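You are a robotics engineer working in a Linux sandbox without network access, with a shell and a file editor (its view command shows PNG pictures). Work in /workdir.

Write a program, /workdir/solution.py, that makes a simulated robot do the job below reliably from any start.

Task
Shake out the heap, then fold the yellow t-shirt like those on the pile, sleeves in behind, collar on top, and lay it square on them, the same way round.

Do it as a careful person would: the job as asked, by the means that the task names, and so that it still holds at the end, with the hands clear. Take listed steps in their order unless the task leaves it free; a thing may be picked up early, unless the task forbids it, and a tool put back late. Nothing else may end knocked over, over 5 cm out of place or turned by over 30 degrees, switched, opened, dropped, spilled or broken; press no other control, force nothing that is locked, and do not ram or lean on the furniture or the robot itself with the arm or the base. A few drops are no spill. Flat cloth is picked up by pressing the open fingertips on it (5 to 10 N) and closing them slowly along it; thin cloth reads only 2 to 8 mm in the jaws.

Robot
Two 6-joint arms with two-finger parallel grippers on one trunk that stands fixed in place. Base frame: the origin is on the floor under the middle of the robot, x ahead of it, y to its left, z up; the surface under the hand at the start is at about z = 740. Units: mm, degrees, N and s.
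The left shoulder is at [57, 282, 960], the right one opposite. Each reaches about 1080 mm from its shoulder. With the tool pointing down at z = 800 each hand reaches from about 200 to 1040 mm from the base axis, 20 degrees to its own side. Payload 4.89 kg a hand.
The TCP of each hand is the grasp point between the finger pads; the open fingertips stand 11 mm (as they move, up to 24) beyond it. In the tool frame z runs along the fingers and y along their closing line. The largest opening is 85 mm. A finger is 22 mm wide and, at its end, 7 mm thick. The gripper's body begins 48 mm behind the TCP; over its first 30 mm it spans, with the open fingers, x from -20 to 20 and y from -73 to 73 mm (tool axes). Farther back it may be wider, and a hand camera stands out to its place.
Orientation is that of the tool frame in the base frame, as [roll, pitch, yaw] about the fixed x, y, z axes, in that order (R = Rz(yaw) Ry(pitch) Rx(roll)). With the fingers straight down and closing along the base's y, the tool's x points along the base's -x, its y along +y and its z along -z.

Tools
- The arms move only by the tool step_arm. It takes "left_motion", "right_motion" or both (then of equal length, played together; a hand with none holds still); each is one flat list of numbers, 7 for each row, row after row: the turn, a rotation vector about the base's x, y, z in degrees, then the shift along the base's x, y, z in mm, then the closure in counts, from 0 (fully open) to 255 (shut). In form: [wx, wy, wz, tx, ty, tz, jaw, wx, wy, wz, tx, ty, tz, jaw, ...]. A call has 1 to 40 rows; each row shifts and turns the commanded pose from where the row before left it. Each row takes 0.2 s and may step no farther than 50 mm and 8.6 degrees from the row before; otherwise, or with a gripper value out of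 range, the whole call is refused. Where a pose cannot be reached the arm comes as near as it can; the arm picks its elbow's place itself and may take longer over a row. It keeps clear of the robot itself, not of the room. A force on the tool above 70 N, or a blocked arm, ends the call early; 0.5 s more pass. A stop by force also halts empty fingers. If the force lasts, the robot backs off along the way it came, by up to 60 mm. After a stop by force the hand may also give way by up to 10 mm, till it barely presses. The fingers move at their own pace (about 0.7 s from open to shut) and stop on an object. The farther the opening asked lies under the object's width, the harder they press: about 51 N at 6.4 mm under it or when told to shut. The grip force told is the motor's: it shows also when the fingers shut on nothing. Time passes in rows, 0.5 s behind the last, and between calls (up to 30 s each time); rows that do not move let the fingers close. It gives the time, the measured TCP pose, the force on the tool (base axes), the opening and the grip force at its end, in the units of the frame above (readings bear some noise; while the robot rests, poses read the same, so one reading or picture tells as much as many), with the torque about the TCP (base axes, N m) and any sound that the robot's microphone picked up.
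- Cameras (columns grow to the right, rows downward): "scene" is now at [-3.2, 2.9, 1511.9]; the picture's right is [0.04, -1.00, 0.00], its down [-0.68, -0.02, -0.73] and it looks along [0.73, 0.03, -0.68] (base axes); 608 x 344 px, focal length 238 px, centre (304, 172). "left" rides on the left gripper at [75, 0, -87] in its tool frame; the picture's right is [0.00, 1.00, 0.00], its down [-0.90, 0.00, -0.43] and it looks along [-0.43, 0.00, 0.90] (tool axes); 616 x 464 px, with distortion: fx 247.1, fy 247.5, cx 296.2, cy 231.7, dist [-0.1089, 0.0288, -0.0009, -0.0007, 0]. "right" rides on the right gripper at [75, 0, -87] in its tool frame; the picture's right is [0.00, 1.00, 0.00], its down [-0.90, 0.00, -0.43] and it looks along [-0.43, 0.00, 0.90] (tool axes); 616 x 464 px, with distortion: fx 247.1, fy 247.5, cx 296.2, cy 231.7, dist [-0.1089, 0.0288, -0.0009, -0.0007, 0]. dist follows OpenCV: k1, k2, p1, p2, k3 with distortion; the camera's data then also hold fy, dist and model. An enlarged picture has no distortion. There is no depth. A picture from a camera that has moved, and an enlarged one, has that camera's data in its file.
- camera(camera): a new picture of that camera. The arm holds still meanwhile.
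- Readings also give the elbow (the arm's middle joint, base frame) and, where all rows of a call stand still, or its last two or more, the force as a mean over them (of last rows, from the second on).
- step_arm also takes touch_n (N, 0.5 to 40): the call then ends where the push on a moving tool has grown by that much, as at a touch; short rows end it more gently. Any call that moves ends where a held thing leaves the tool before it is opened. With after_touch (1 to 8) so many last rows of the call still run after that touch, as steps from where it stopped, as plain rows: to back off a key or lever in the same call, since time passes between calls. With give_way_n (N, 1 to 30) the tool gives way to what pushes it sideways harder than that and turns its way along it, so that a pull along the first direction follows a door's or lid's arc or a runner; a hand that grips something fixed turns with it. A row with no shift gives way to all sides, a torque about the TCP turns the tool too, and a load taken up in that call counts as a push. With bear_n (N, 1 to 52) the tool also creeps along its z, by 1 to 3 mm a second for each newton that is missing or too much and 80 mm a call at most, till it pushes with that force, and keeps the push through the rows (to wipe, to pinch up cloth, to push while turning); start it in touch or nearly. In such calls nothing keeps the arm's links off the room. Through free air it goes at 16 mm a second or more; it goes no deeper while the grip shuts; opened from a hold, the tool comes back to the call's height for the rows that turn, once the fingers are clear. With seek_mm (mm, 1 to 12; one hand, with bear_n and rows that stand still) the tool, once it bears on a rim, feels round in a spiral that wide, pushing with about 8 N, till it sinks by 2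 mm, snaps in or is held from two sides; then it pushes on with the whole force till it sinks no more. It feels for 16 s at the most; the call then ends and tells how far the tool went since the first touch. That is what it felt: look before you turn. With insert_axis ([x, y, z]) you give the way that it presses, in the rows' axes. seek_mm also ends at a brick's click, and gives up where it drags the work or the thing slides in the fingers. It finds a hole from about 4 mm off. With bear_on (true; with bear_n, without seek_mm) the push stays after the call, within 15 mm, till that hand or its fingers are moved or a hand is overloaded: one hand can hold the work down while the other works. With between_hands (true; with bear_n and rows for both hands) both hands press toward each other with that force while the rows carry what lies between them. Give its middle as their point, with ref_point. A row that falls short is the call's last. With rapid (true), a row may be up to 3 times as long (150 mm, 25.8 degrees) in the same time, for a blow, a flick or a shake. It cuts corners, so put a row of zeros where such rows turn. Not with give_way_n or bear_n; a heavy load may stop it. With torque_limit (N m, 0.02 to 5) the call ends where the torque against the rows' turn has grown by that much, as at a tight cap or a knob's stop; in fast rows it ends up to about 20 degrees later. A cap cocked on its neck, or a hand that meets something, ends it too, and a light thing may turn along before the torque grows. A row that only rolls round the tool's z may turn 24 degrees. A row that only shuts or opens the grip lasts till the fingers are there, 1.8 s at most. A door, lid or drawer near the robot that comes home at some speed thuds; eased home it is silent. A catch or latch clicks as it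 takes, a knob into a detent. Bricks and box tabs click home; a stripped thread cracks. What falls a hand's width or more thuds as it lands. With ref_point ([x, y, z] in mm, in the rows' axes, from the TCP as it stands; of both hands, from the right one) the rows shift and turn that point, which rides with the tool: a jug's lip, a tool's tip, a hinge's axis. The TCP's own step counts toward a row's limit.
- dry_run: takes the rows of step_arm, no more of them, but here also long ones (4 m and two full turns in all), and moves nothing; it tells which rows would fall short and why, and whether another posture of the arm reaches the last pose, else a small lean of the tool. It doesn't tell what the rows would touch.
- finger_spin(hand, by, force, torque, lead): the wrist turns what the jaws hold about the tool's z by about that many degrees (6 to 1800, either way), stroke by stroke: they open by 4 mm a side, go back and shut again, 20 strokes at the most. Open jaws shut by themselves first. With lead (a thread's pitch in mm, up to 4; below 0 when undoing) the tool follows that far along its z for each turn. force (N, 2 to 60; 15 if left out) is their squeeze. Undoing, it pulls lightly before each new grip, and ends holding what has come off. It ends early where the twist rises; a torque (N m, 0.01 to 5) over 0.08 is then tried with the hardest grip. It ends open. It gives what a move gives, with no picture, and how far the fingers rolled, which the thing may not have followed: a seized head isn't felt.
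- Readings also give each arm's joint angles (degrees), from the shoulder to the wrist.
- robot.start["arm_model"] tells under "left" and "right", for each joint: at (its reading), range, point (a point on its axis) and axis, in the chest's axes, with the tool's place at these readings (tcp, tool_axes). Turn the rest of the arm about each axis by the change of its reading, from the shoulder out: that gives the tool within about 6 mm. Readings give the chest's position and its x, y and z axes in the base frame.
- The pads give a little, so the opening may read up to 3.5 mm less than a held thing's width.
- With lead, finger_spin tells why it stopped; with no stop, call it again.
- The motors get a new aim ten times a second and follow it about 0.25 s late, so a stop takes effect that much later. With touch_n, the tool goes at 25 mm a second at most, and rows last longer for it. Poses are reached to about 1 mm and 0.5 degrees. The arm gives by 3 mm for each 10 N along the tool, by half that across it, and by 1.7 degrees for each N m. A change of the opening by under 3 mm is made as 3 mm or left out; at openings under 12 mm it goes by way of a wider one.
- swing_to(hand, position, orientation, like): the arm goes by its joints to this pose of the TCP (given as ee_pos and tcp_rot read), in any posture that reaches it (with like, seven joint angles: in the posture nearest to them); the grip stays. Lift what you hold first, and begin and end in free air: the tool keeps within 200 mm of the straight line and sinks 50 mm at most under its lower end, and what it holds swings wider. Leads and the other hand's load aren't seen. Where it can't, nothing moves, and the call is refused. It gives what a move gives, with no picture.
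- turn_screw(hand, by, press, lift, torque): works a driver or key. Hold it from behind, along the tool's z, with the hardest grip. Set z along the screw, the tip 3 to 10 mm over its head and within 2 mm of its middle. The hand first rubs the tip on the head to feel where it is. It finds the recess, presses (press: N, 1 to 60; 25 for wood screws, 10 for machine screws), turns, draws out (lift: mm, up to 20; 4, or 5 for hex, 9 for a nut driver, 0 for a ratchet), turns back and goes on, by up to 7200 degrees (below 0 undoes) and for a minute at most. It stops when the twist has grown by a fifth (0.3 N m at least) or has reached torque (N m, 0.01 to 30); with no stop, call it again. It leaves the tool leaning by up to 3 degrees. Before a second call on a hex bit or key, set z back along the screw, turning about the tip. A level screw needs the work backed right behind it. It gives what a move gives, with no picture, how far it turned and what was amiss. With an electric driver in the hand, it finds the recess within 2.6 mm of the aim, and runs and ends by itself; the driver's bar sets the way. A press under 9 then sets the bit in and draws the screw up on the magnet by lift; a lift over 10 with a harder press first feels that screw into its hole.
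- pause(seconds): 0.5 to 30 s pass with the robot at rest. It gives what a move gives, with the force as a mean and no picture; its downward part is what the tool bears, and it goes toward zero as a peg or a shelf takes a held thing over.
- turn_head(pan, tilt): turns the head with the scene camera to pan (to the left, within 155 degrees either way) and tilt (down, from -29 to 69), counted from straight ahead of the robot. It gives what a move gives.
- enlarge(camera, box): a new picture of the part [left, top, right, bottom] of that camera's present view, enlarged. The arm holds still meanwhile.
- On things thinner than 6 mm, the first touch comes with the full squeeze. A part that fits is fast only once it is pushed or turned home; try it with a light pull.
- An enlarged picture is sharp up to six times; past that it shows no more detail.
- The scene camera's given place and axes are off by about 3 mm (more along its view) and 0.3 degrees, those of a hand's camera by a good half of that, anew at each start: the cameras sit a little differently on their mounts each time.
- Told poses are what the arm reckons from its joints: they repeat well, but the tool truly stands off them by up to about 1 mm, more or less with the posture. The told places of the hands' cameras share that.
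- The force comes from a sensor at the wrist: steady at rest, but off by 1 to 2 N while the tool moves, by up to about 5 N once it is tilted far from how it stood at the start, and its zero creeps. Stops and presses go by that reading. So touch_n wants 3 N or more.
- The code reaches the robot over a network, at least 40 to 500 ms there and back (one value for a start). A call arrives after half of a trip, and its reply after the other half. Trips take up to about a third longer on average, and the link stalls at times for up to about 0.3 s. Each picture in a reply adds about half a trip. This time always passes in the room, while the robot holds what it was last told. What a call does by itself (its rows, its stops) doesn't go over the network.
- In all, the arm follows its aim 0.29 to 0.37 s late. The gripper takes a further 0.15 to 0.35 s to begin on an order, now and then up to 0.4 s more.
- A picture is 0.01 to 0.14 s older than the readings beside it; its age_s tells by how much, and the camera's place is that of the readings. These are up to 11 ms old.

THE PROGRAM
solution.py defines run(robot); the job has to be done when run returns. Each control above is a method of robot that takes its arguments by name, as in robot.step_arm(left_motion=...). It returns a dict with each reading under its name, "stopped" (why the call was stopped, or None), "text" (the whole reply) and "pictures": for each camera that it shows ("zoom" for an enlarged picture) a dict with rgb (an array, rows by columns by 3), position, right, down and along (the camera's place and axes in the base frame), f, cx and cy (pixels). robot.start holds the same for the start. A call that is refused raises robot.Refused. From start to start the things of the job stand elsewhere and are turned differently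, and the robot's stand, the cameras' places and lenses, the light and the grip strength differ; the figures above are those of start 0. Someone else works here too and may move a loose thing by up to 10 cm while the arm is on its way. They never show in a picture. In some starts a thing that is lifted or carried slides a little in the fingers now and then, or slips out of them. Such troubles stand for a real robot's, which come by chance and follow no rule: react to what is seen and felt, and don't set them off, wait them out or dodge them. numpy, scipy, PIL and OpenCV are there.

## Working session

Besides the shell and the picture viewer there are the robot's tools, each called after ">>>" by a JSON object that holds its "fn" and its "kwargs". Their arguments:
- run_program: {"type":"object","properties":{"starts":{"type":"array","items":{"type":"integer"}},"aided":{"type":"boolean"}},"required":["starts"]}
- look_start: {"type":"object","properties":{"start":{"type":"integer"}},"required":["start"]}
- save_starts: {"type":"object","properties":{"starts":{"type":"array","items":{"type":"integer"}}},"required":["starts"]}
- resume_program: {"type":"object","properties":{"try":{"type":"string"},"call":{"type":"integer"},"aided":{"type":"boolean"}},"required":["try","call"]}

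Start 0 reads:
time: 0.0
left_ee_pos: [615.3, 271.9, 1043.1]
left_tcp_rot: [-180.0, 0.0, 180.0]
left_wrist_force: [0.0, 0.0, 0.0]
left_moment: [0.0, 0.0, 0.0]
left_finger_gap: 85.2
left_gripper_force: 0.1
left_joint angles: [1.4, 10.6, 0.0, 93.1, 103.7, 90.0, 1.4]
left_elbow: [138.1, 410.9, 1377.8]
right_ee_pos: [529.8, -183.0, 1099.0]
right_tcp_rot: [180.0, 0.0, -180.0]
right_wrist_force: [0.0, 0.0, 0.0]
right_moment: [0.0, 0.0, 0.0]
right_finger_gap: 85.2
right_gripper_force: 0.2
right_joint angles: [12.0, 2.6, 0.0, 93.8, 96.4, 90.0, 12.0]
right_elbow: [77.1, -409.1, 1385.0]
chest position: [0.3, -0.3, 959.9]
chest axes: [[1.0, 0.0, 0.0], [0.0, 1.0, 0.0], [0.0, 0.0, 1.0]]
head pan, tilt: [2.0, 43.0]
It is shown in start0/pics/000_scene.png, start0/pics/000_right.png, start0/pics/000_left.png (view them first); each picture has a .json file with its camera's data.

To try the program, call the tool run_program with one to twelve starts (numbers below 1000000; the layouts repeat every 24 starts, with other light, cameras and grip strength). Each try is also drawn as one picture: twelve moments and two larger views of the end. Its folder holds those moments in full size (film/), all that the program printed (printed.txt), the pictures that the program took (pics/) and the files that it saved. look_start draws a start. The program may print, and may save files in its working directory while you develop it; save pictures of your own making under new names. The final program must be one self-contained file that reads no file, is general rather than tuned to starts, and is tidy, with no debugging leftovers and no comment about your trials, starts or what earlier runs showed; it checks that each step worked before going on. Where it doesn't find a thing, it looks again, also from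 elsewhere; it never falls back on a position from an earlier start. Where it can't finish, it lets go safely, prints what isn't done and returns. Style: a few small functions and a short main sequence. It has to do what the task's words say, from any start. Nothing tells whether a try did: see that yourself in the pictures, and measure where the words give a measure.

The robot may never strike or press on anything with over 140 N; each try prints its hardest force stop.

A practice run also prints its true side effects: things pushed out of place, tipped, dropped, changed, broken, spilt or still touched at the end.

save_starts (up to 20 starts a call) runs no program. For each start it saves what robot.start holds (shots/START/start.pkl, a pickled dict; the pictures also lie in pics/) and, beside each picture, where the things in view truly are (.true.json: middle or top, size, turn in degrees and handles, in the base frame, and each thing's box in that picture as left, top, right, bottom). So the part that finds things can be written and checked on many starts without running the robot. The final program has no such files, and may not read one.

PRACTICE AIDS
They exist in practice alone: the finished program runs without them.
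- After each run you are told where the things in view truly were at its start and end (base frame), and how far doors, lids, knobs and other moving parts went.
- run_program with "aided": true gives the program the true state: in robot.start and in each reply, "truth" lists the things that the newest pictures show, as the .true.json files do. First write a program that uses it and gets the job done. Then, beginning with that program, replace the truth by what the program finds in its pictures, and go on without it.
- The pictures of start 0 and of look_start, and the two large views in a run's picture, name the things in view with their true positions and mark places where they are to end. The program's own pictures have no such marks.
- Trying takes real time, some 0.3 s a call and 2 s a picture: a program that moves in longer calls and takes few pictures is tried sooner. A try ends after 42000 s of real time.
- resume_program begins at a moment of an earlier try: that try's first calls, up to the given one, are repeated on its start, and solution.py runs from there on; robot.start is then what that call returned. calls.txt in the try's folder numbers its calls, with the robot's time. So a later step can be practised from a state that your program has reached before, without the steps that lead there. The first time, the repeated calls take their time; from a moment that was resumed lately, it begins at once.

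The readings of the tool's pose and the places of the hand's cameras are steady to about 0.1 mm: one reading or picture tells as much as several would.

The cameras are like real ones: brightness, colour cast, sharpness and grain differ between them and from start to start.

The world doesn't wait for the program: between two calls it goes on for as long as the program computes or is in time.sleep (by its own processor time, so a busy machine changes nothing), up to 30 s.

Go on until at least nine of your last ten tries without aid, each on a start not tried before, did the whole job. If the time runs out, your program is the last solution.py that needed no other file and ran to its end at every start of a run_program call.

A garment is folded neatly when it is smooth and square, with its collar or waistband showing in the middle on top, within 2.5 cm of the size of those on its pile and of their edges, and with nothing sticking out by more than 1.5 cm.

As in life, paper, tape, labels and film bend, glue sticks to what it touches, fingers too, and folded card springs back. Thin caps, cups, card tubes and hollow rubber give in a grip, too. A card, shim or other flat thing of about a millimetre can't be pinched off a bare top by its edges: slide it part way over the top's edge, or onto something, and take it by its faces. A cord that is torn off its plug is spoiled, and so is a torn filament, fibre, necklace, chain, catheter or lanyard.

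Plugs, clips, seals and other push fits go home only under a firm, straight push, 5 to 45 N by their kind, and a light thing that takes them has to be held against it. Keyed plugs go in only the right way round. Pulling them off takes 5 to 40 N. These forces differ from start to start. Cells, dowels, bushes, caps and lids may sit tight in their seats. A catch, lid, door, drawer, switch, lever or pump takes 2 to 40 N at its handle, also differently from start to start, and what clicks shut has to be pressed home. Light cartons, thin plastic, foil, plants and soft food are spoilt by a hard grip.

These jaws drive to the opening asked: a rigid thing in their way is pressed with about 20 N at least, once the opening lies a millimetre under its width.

```bash
cd /workdir; ls -laR . | head -50; cat start0/pics/*.json; nproc; free -g; python3 -c "import numpy, scipy, cv2, PIL; print(numpy.__version__, scipy.__version__, cv2.__version__, PIL.__version__)"; pip list 2>/dev/null
```

```text
.:
total 16
drwxr-xr-x  4 agent agent 4096 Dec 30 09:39 .
drwxr-xr-x 22 root  root  4096 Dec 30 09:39 ..
drwxr-xr-x  2 agent agent 4096 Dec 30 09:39 pics
drwxr-xr-x  3 agent agent 4096 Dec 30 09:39 start0

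./pics:
total 8
drwxr-xr-x 2 agent agent 4096 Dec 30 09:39 .
drwxr-xr-x 4 agent agent 4096 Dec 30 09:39 ..

./start0:
total 12
drwxr-xr-x 3 agent agent 4096 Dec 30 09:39 .
drwxr-xr-x 4 agent agent 4096 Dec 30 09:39 ..
drwxr-xr-x 2 agent agent 4096 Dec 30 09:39 pics

./start0/pics:
total 976
drwxr-xr-x 2 agent agent   4096 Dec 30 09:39 .
drwxr-xr-x 3 agent agent   4096 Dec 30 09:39 ..
-rw-r--r-- 1 agent agent    273 Jan  1  1970 000_left.json
-rw-r--r-- 1 agent agent 300617 Jan  1  1970 000_left.png
-rw-r--r-- 1 agent agent    271 Jan  1  1970 000_right.json
-rw-r--r-- 1 agent agent 317159 Jan  1  1970 000_right.png
-rw-r--r-- 1 agent agent    191 Jan  1  1970 000_scene.json
-rw-r--r-- 1 agent agent 354345 Jan  1  1970 000_scene.png
{"position": [540.7, 272.1, 1130.2], "right": [0.0012, 1.0, 0.0008], "down": [0.9028, -0.0014, 0.4301], "along": [0.4301, 0.0002, -0.9028], "f": 247.1, "cx": 296.2, "cy": 231.7, "fy": 247.5, "dist": [-0.1089, 0.0288, -0.0009, -0.0007, 0], "model": "radial", "age_s": 0.046}{"position": [455.0, -183.6, 1186.0], "right": [0.0008, 1.0, 0.0011], "down": [0.903, -0.0012, 0.4298], "along": [0.4298, 0.0007, -0.903], "f": 247.1, "cx": 296.2, "cy": 231.7, "fy": 247.5, "dist": [-0.1089, 0.0288, -0.0009, -0.0007, 0], "model": "radial", "age_s": 0.02}{"position": [-3.2, 2.9, 1511.9], "right": [0.0351, -0.9994, 0.0], "down": [-0.6814, -0.024, -0.7315], "along": [0.731, 0.0257, -0.6819], "f": 238.4, "cx": 304.0, "cy": 172.0, "age_s": 0.037}2
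               total        used        free      shared  buff/cache   available
Mem:               3           0           3           0           0           3
Swap:              0           0           0
2.3.5 1.16.1 4.12.0 12.3.0
```

View /workdir/start0/pics/000_scene.png

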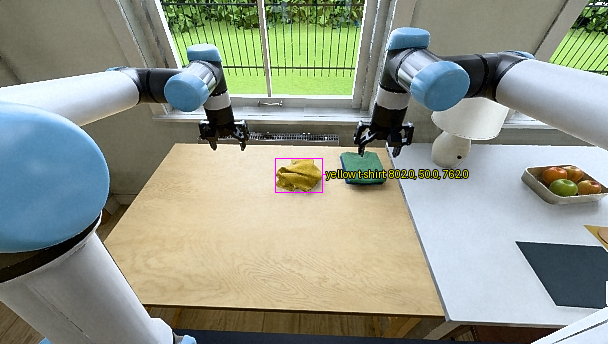

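View /workdir/start0/pics/000_left.png

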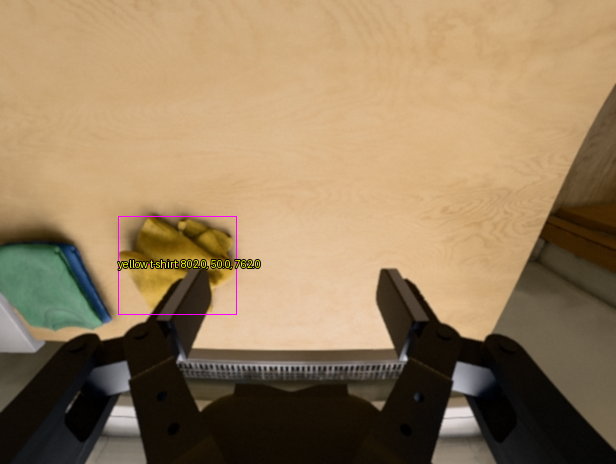

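View /workdir/start0/pics/000_right.png

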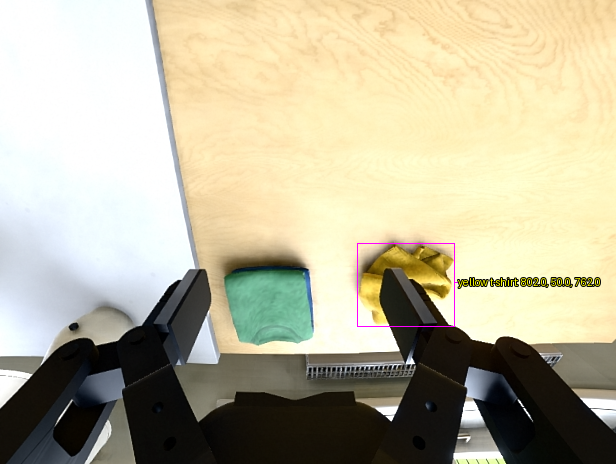

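>>> {"fn": "save_starts", "kwargs": {"starts": [0,1,2,3,4,5,6,7,8,9,10,11]}}

```text
shots/0: start.pkl, pics/000_scene.true.json, pics/000_right.true.json, pics/000_left.true.json
shots/1: start.pkl, pics/000_scene.true.json, pics/000_right.true.json, pics/000_left.true.json
shots/2: start.pkl, pics/000_scene.true.json, pics/000_right.true.json, pics/000_left.true.json
shots/3: start.pkl, pics/000_scene.true.json, pics/000_right.true.json, pics/000_left.true.json
shots/4: start.pkl, pics/000_scene.true.json, pics/000_right.true.json, pics/000_left.true.json
shots/5: start.pkl, pics/000_scene.true.json, pics/000_right.true.json, pics/000_left.true.json
shots/6: start.pkl, pics/000_scene.true.json, pics/000_right.true.json, pics/000_left.true.json
shots/7: start.pkl, pics/000_scene.true.json, pics/000_right.true.json, pics/000_left.true.json
shots/8: start.pkl, pics/000_scene.true.json, pics/000_right.true.json, pics/000_left.true.json
shots/9: start.pkl, pics/000_scene.true.json, pics/000_right.true.json, pics/000_left.true.json
shots/10: start.pkl, pics/000_scene.true.json, pics/000_right.true.json, pics/000_left.true.json
shots/11: start.pkl, pics/000_scene.true.json, pics/000_right.true.json, pics/000_left.true.json
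```

>>> {"fn": "look_start", "kwargs": {"start": 1}}

```text
time: 0.0
left_ee_pos: [542.9, 139.2, 1014.1]
left_tcp_rot: [-180.0, 0.0, -180.0]
left_wrist_force: [0.0, 0.0, 0.0]
left_moment: [0.0, 0.0, 0.0]
left_finger_gap: 85.1
left_gripper_force: 0.0
left_joint angles: [16.3, 9.5, 0.0, 98.8, 108.3, 90.0, 16.3]
left_elbow: [124.9, 393.9, 1379.0]
right_ee_pos: [553.0, -389.5, 1022.9]
right_tcp_rot: [-179.9, 0.1, -179.9]
right_wrist_force: [0.0, 0.0, 0.0]
right_moment: [0.0, 0.0, 0.0]
right_finger_gap: 85.1
right_gripper_force: 0.1
right_joint angles: [-12.2, 0.3, 0.0, 107.6, 107.9, 90.1, -12.2]
right_elbow: [64.0, -414.0, 1385.1]
chest position: [-0.1, -0.1, 960.0]
chest axes: [[1.0, 0.0004, 0.0], [-0.0004, 1.0, 0.0], [0.0, 0.0, 1.0]]
head pan, tilt: [-8.6, 44.0]
pictures: runs/002_start1/pics/000_scene.png, runs/002_start1/pics/000_right.png, runs/002_start1/pics/000_left.png
```

>>> {"fn": "save_starts", "kwargs": {"starts": [12,13,14,15,16,17,18,19,20,21,22,23]}}

```text
shots/12: start.pkl, pics/000_scene.true.json, pics/000_right.true.json, pics/000_left.true.json
shots/13: start.pkl, pics/000_scene.true.json, pics/000_right.true.json, pics/000_left.true.json
shots/14: start.pkl, pics/000_scene.true.json, pics/000_right.true.json, pics/000_left.true.json
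shots/15: start.pkl, pics/000_scene.true.json, pics/000_right.true.json, pics/000_left.true.json
shots/16: start.pkl, pics/000_scene.true.json, pics/000_right.true.json, pics/000_left.true.json
shots/17: start.pkl, pics/000_scene.true.json, pics/000_right.true.json, pics/000_left.true.json
shots/18: start.pkl, pics/000_scene.true.json, pics/000_right.true.json, pics/000_left.true.json
shots/19: start.pkl, pics/000_scene.true.json, pics/000_right.true.json, pics/000_left.true.json
shots/20: start.pkl, pics/000_scene.true.json, pics/000_right.true.json, pics/000_left.true.json
shots/21: start.pkl, pics/000_scene.true.json, pics/000_right.true.json, pics/000_left.true.json
shots/22: start.pkl, pics/000_scene.true.json, pics/000_right.true.json, pics/000_left.true.json
shots/23: start.pkl, pics/000_scene.true.json, pics/000_right.true.json, pics/000_left.true.json
```

```bash
cd /workdir; ls -R shots/0 runs; cat shots/0/pics/*.true.json; python3 -c "
import pickle
d=pickle.load(open('shots/0/start.pkl','rb'))
for k,v in d.items():
    if k=='pictures':
        for c,p in v.items(): print(c,{a:(b if a!='rgb' else b.shape) for a,b in p.items()})
    else: print(repr(k),':',v)
"
```

```text
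runs:
002_start1

runs/002_start1:
pics

runs/002_start1/pics:
000_left.json
000_left.png
000_right.json
000_right.png
000_scene.json
000_scene.png

shots/0:
pics
start.pkl

shots/0/pics:
000_left.json
000_left.png
000_left.true.json
000_right.json
000_right.png
000_right.true.json
000_scene.json
000_scene.png
000_scene.true.json
{"time_s": 0.0, "things": [{"name": "yellow t-shirt", "centre": [802.0, 50.0, 762.0], "corners": [[694.0, 19.0, 755.0], [818.0, -44.0, 756.0], [904.0, 95.0, 750.0], [732.0, 158.0, 745.0]], "top_z": 805.0, "own_corners": [[755.0, 21.0, 743.0], [805.0, 56.0, 742.0], [842.0, -7.0, 741.0], [744.0, 158.0, 742.0]], "lies_open": 0.22, "neck": [843.0, 91.0, 742.0], "box": [118, 216, 236, 314]}]}{"time_s": 0.0, "things": [{"name": "yellow t-shirt", "centre": [802.0, 50.0, 762.0], "corners": [[694.0, 19.0, 755.0], [818.0, -44.0, 756.0], [904.0, 95.0, 750.0], [732.0, 158.0, 745.0]], "top_z": 805.0, "own_corners": [[755.0, 21.0, 743.0], [805.0, 56.0, 742.0], [842.0, -7.0, 741.0], [744.0, 158.0, 742.0]], "lies_open": 0.22, "neck": [843.0, 91.0, 742.0], "box": [357, 243, 454, 326]}]}{"time_s": 0.0, "things": [{"name": "yellow t-shirt", "centre": [802.0, 50.0, 762.0], "corners": [[694.0, 19.0, 755.0], [818.0, -44.0, 756.0], [904.0, 95.0, 750.0], [732.0, 158.0, 745.0]], "top_z": 805.0, "own_corners": [[755.0, 21.0, 743.0], [805.0, 56.0, 742.0], [842.0, -7.0, 741.0], [744.0, 158.0, 742.0]], "lies_open": 0.22, "neck": [843.0, 91.0, 742.0], "box": [275, 158, 322, 192]}]}'stopped' : None
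'text' : time: 0.0
left_ee_pos: [615.3, 271.9, 1043.1]
left_tcp_rot: [-180.0, 0.0, 180.0]
left_wrist_force: [0.0, 0.0, 0.0]
left_moment: [0.0, 0.0, 0.0]
left_finger_gap: 85.2
left_gripper_force: 0.1
left_joint angles: [1.4, 10.6, 0.0, 93.1, 103.7, 90.0, 1.4]
left_elbow: [138.1, 410.9, 1377.8]
right_ee_pos: [529.8, -183.0, 1099.0]
right_tcp_rot: [180.0, 0.0, -180.0]
right_wrist_force: [0.0, 0.0, 0.0]
right_moment: [0.0, 0.0, 0.0]
right_finger_gap: 85.2
right_gripper_force: 0.2
right_joint angles: [12.0, 2.6, 0.0, 93.8, 96.4, 90.0, 12.0]
right_elbow: [77.1, -409.1, 1385.0]
chest position: [0.3, -0.3, 959.9]
chest axes: [[1.0, 0.0, 0.0], [0.0, 1.0, 0.0], [0.0, 0.0, 1.0]]
head pan, tilt: [2.0, 43.0]
'time' : 0.0
'left_ee_pos' : [615.3, 271.9, 1043.1]
'left_tcp_rot' : [-180.0, 0.0, 180.0]
'left_wrist_force' : [0.0, 0.0, 0.0]
'left_moment' : [0.0, 0.0, 0.0]
'left_finger_gap' : 85.2
'left_gripper_force' : 0.1
'left_joint angles' : [1.4, 10.6, 0.0, 93.1, 103.7, 90.0, 1.4]
'left_elbow' : [138.1, 410.9, 1377.8]
'right_ee_pos' : [529.8, -183.0, 1099.0]
'right_tcp_rot' : [180.0, 0.0, -180.0]
'right_wrist_force' : [0.0, 0.0, 0.0]
'right_moment' : [0.0, 0.0, 0.0]
'right_finger_gap' : 85.2
'right_gripper_force' : 0.2
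'right_joint angles' : [12.0, 2.6, 0.0, 93.8, 96.4, 90.0, 12.0]
'right_elbow' : [77.1, -409.1, 1385.0]
'chest position' : [0.3, -0.3, 959.9]
'chest axes' : [[1.0, 0.0, 0.0], [0.0, 1.0, 0.0], [0.0, 0.0, 1.0]]
'head pan, tilt' : [2.0, 43.0]
scene {'position': array([  -3.2,    2.9, 1511.9]), 'right': array([ 0.0351, -0.9994,  0.    ]), 'down': array([-0.6814, -0.024 , -0.7315]), 'along': array([ 0.731 ,  0.0257, -0.6819]), 'f': 238.4, 'cx': 304.0, 'cy': 172.0, 'age_s': 0.037, 'rgb': (344, 608, 3)}
right {'position': array([ 455. , -183.6, 1186. ]), 'right': array([8.0e-04, 1.0e+00, 1.1e-03]), 'down': array([ 0.903 , -0.0012,  0.4298]), 'along': array([ 4.298e-01,  7.000e-04, -9.030e-01]), 'f': 247.1, 'cx': 296.2, 'cy': 231.7, 'fy': 247.5, 'dist': array([-0.1089,  0.0288, -0.0009, -0.0007,  0.    ]), 'model': 'radial', 'age_s': 0.02, 'rgb': (464, 616, 3)}
left {'position': array([ 540.7,  272.1, 1130.2]), 'right': array([1.2e-03, 1.0e+00, 8.0e-04]), 'down': array([ 0.9028, -0.0014,  0.4301]), 'along': array([ 4.301e-01,  2.000e-04, -9.028e-01]), 'f': 247.1, 'cx': 296.2, 'cy': 231.7, 'fy': 247.5, 'dist': array([-0.1089,  0.0288, -0.0009, -0.0007,  0.    ]), 'model': 'radial', 'age_s': 0.046, 'rgb': (464, 616, 3)}
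'arm_model' : {'left': {'at': [1.45, 10.56, 0.0, 93.11, 103.69, 89.99, 1.43], 'range': [[-170.0, 170.0], [-95.0, 112.0], [0.0, 0.0], [2.0, 164.0], [-66.0, 273.0], [-170.0, 170.0], [-175.0, 175.0]], 'point': [[60.0, 420.0, 0.0], [56.5, 282.0, 0.0], [56.5, 282.0, 0.0], [137.7, 411.0, 417.8], [518.5, 401.4, 325.1], [515.2, 274.5, 325.1], [615.2, 271.9, 225.2]], 'axis': [[0.0, 0.0, -1.0], [0.0252, 0.9997, 0.0], [0.0, 0.0, 0.0], [0.0252, 0.9997, 0.0], [-0.0252, -0.9997, 0.0], [0.9997, -0.0252, 0.0003], [-0.0003, 0.0001, 1.0]], 'slides': [False, False, False, False, False, False, False], 'tcp': [615.3, 271.9, 83.1], 'tool_axes': [[-1.0, 0.0003, -0.0003], [0.0003, 1.0, -0.0001], [0.0003, -0.0001, -1.0]]}, 'right': {'at': [12.0, 2.58, 0.0, 93.81, 96.38, 89.98, 11.99], 'range': [[-170.0, 170.0], [-95.0, 112.0], [0.0, 0.0], [2.0, 164.0], [-66.0, 273.0], [-170.0, 170.0], [-175.0, 175.0]], 'point': [[60.0, -420.0, 0.0], [31.3, -285.0, 0.0], [31.3, -285.0, 0.0], [77.3, -409.2, 424.6], [458.3, -328.2, 381.0], [431.9, -204.0, 381.0], [529.7, -183.1, 281.0]], 'axis': [[0.0, 0.0, 1.0], [-0.2079, 0.9781, 0.0], [0.0, 0.0, 0.0], [-0.2079, 0.9781, 0.0], [0.2079, -0.9781, 0.0], [-0.9781, -0.2079, 0.0001], [-0.0002, 0.0004, -1.0]], 'slides': [False, False, False, False, False, False, False], 'tcp': [529.7, -183.1, 138.9], 'tool_axes': [[-1.0, -0.0001, 0.0002], [-0.0001, 1.0, 0.0004], [-0.0002, 0.0004, -1.0]]}}
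```

```bash
cd /workdir; mkdir -p dev; cat > dev/sheet0.py <<'E'
import pickle, json, numpy as np, cv2
for cam in ['scene']:
  for part in range(2):
    ims=[]
    for s in range(part*12,part*12+12):
        d=pickle.load(open(f'shots/{s}/start.pkl','rb'))
        im=d['pictures'][cam]['rgb'][...,::-1].copy()
        cv2.putText(im,str(s),(5,25),0,0.9,(0,0,255),2)
        ims.append(im)
    cv2.imwrite(f'dev/sheet_{cam}{part}.png',np.vstack([np.hstack(ims[i*3:i*3+3]) for i in range(4)]))
for s in range(24):
    t=json.load(open(f'shots/{s}/pics/000_scene.true.json'))
    d=pickle.load(open(f'shots/{s}/start.pkl','rb'))
    print(s,[(x['name'],x['centre'],x.get('top_z'),x.get('lies_open')) for x in t['things']], d['left_ee_pos'], d['right_ee_pos'], d['head pan, tilt'], d['chest position'])
E
python3 dev/sheet0.py
```

```text
0 [('yellow t-shirt', [802.0, 50.0, 762.0], 805.0, 0.22)] [615.3, 271.9, 1043.1] [529.8, -183.0, 1099.0] [2.0, 43.0] [0.3, -0.3, 959.9]
1 [('yellow t-shirt', [787.0, -67.0, 762.0], 805.0, 0.22), ('folded green t-shirt', [741.0, -353.0, 771.0], None, None), ('folded blue t-shirt', [751.0, -350.0, 750.0], None, None)] [542.9, 139.2, 1014.1] [553.0, -389.5, 1022.9] [-8.6, 44.0] [-0.1, -0.1, 960.0]
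2 [('yellow t-shirt', [693.0, -56.0, 762.0], 805.0, 0.22), ('folded green t-shirt', [692.0, -318.0, 771.0], None, None), ('folded blue t-shirt', [702.0, -317.0, 750.0], None, None)] [549.7, 111.3, 1089.5] [485.5, -345.1, 1093.2] [-4.9, 46.1] [0.1, -0.1, 960.0]
3 [('yellow t-shirt', [688.0, -204.0, 762.0], 805.0, 0.22), ('folded green t-shirt', [712.0, -466.0, 771.0], None, None), ('folded blue t-shirt', [722.0, -462.0, 750.0], None, None)] [553.3, 92.8, 1050.1] [480.7, -353.9, 1066.4] [-17.5, 47.3] [0.1, 0.1, 960.0]
4 [('yellow t-shirt', [757.0, -215.0, 762.0], 805.0, 0.22), ('folded green t-shirt', [748.0, -430.0, 771.0], None, None), ('folded blue t-shirt', [758.0, -426.0, 750.0], None, None)] [473.6, 23.9, 1102.7] [617.0, -444.4, 1091.2] [-15.6, 43.2] [0.0, 0.0, 959.9]
5 [('yellow t-shirt', [718.0, 58.0, 762.0], 805.0, 0.22), ('folded green t-shirt', [859.0, -230.0, 771.0], None, None), ('folded blue t-shirt', [869.0, -217.0, 750.0], None, None)] [563.1, 206.7, 1087.8] [536.3, -164.6, 994.4] [2.8, 46.2] [0.1, 0.2, 959.8]
6 [('yellow t-shirt', [685.0, -69.0, 762.0], 805.0, 0.22), ('folded green t-shirt', [751.0, -330.0, 771.0], None, None), ('folded blue t-shirt', [760.0, -318.0, 750.0], None, None)] [661.4, 252.3, 1076.6] [571.9, -296.8, 1033.7] [-4.1, 46.3] [-0.1, -0.2, 960.3]
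7 [('yellow t-shirt', [804.0, 10.0, 762.0], 805.0, 0.22), ('folded green t-shirt', [682.0, -211.0, 771.0], None, None), ('folded blue t-shirt', [692.0, -211.0, 750.0], None, None)] [642.3, 314.2, 1026.1] [571.7, -219.3, 1096.1] [-1.4, 43.4] [0.1, 0.1, 960.0]
8 [('yellow t-shirt', [688.0, 54.0, 762.0], 805.0, 0.22), ('folded green t-shirt', [724.0, -216.0, 771.0], None, None), ('folded blue t-shirt', [734.0, -219.0, 750.0], None, None)] [597.6, 241.1, 993.3] [532.5, -175.6, 1009.4] [6.2, 46.3] [-0.0, 0.1, 960.1]
9 [('yellow t-shirt', [755.0, 65.0, 762.0], 805.0, 0.22), ('folded green t-shirt', [724.0, -229.0, 771.0], None, None), ('folded blue t-shirt', [734.0, -217.0, 750.0], None, None)] [604.1, 303.3, 1082.9] [651.5, -213.7, 1041.2] [3.2, 45.2] [0.2, 0.1, 959.7]
10 [('yellow t-shirt', [710.0, -353.0, 762.0], 805.0, 0.22), ('folded green t-shirt', [598.0, -563.0, 771.0], None, None), ('folded blue t-shirt', [608.0, -562.0, 750.0], None, None)] [471.9, -49.4, 1102.0] [418.5, -420.9, 996.1] [-16.7, 45.6] [-0.1, -0.0, 960.0]
11 [('yellow t-shirt', [786.0, 3.0, 762.0], 805.0, 0.22), ('folded green t-shirt', [736.0, -230.0, 771.0], None, None), ('folded blue t-shirt', [745.0, -230.0, 750.0], None, None)] [599.0, 333.7, 992.8] [613.8, -197.5, 1048.8] [2.5, 43.9] [-0.1, 0.1, 960.0]
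12 [('yellow t-shirt', [803.0, 56.0, 762.0], 805.0, 0.22), ('folded green t-shirt', [652.0, -235.0, 771.0], None, None), ('folded blue t-shirt', [662.0, -237.0, 750.0], None, None)] [590.2, 196.5, 1038.2] [548.9, -292.7, 1063.3] [7.1, 43.4] [0.2, 0.2, 960.0]
13 [('yellow t-shirt', [786.0, 4.0, 762.0], 805.0, 0.22), ('folded green t-shirt', [655.0, -227.0, 771.0], None, None), ('folded blue t-shirt', [665.0, -230.0, 750.0], None, None)] [585.5, 212.0, 1098.2] [619.6, -308.1, 1089.6] [2.9, 44.3] [0.1, -0.2, 960.0]
14 [('yellow t-shirt', [733.0, 42.0, 762.0], 805.0, 0.22), ('folded green t-shirt', [810.0, -240.0, 771.0], None, None), ('folded blue t-shirt', [821.0, -235.0, 750.0], None, None)] [664.6, 262.6, 1073.8] [536.2, -161.4, 1090.5] [2.9, 45.2] [-0.0, 0.2, 960.1]
15 [('yellow t-shirt', [770.0, 60.0, 762.0], 805.0, 0.22), ('folded green t-shirt', [820.0, -242.0, 771.0], None, None), ('folded blue t-shirt', [830.0, -245.0, 750.0], None, None)] [563.6, 191.9, 1096.4] [525.1, -195.1, 1009.3] [3.1, 43.5] [0.1, 0.0, 960.0]
16 [('yellow t-shirt', [768.0, 14.0, 762.0], 805.0, 0.22), ('folded green t-shirt', [869.0, -237.0, 771.0], None, None)] [520.1, 209.2, 992.5] [560.9, -278.4, 1095.3] [1.0, 43.8] [0.1, -0.0, 960.0]
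17 [('yellow t-shirt', [757.0, 24.0, 762.0], 805.0, 0.22), ('folded green t-shirt', [742.0, -287.0, 771.0], None, None), ('folded blue t-shirt', [752.0, -286.0, 750.0], None, None)] [531.8, 176.5, 1037.4] [648.5, -284.0, 1068.9] [9.5, 47.4] [-0.1, -0.1, 960.0]
18 [('yellow t-shirt', [833.0, 68.0, 762.0], 805.0, 0.22), ('folded green t-shirt', [875.0, -228.0, 771.0], None, None), ('folded blue t-shirt', [885.0, -230.0, 750.0], None, None)] [658.1, 297.5, 1019.6] [665.9, -262.5, 1008.9] [5.9, 42.2] [-0.0, -0.0, 960.1]
19 [('yellow t-shirt', [685.0, -109.0, 762.0], 805.0, 0.22), ('folded green t-shirt', [653.0, -347.0, 771.0], None, None), ('folded blue t-shirt', [663.0, -349.0, 750.0], None, None), ('table lamp switch', [836.0, -750.0, 842.0], None, None)] [558.9, 212.0, 1047.2] [625.4, -443.8, 1002.9] [0.6, 49.5] [0.1, 0.0, 960.0]
20 [('yellow t-shirt', [781.0, -62.0, 762.0], 805.0, 0.22), ('folded green t-shirt', [913.0, -329.0, 771.0], None, None), ('folded blue t-shirt', [925.0, -320.0, 750.0], None, None)] [540.3, 149.3, 1003.6] [587.7, -324.6, 1027.5] [-3.9, 43.1] [0.1, -0.1, 960.1]
21 [('yellow t-shirt', [750.0, -110.0, 762.0], 805.0, 0.22)] [553.2, 90.7, 1017.9] [488.2, -275.4, 1088.8] [-9.7, 44.7] [-0.0, -0.1, 960.1]
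22 [('yellow t-shirt', [795.0, 25.0, 762.0], 805.0, 0.22), ('folded green t-shirt', [924.0, -242.0, 771.0], None, None), ('folded blue t-shirt', [934.0, -244.0, 750.0], None, None)] [532.9, 173.6, 1097.4] [672.1, -268.4, 1062.6] [2.6, 43.5] [0.0, 0.0, 960.1]
23 [('yellow t-shirt', [806.0, -55.0, 762.0], 805.0, 0.22), ('folded green t-shirt', [855.0, -270.0, 771.0], None, None), ('folded blue t-shirt', [864.0, -271.0, 750.0], None, None)] [564.3, 184.6, 1028.9] [646.8, -391.9, 1069.8] [-2.3, 43.5] [0.0, 0.0, 960.1]
```

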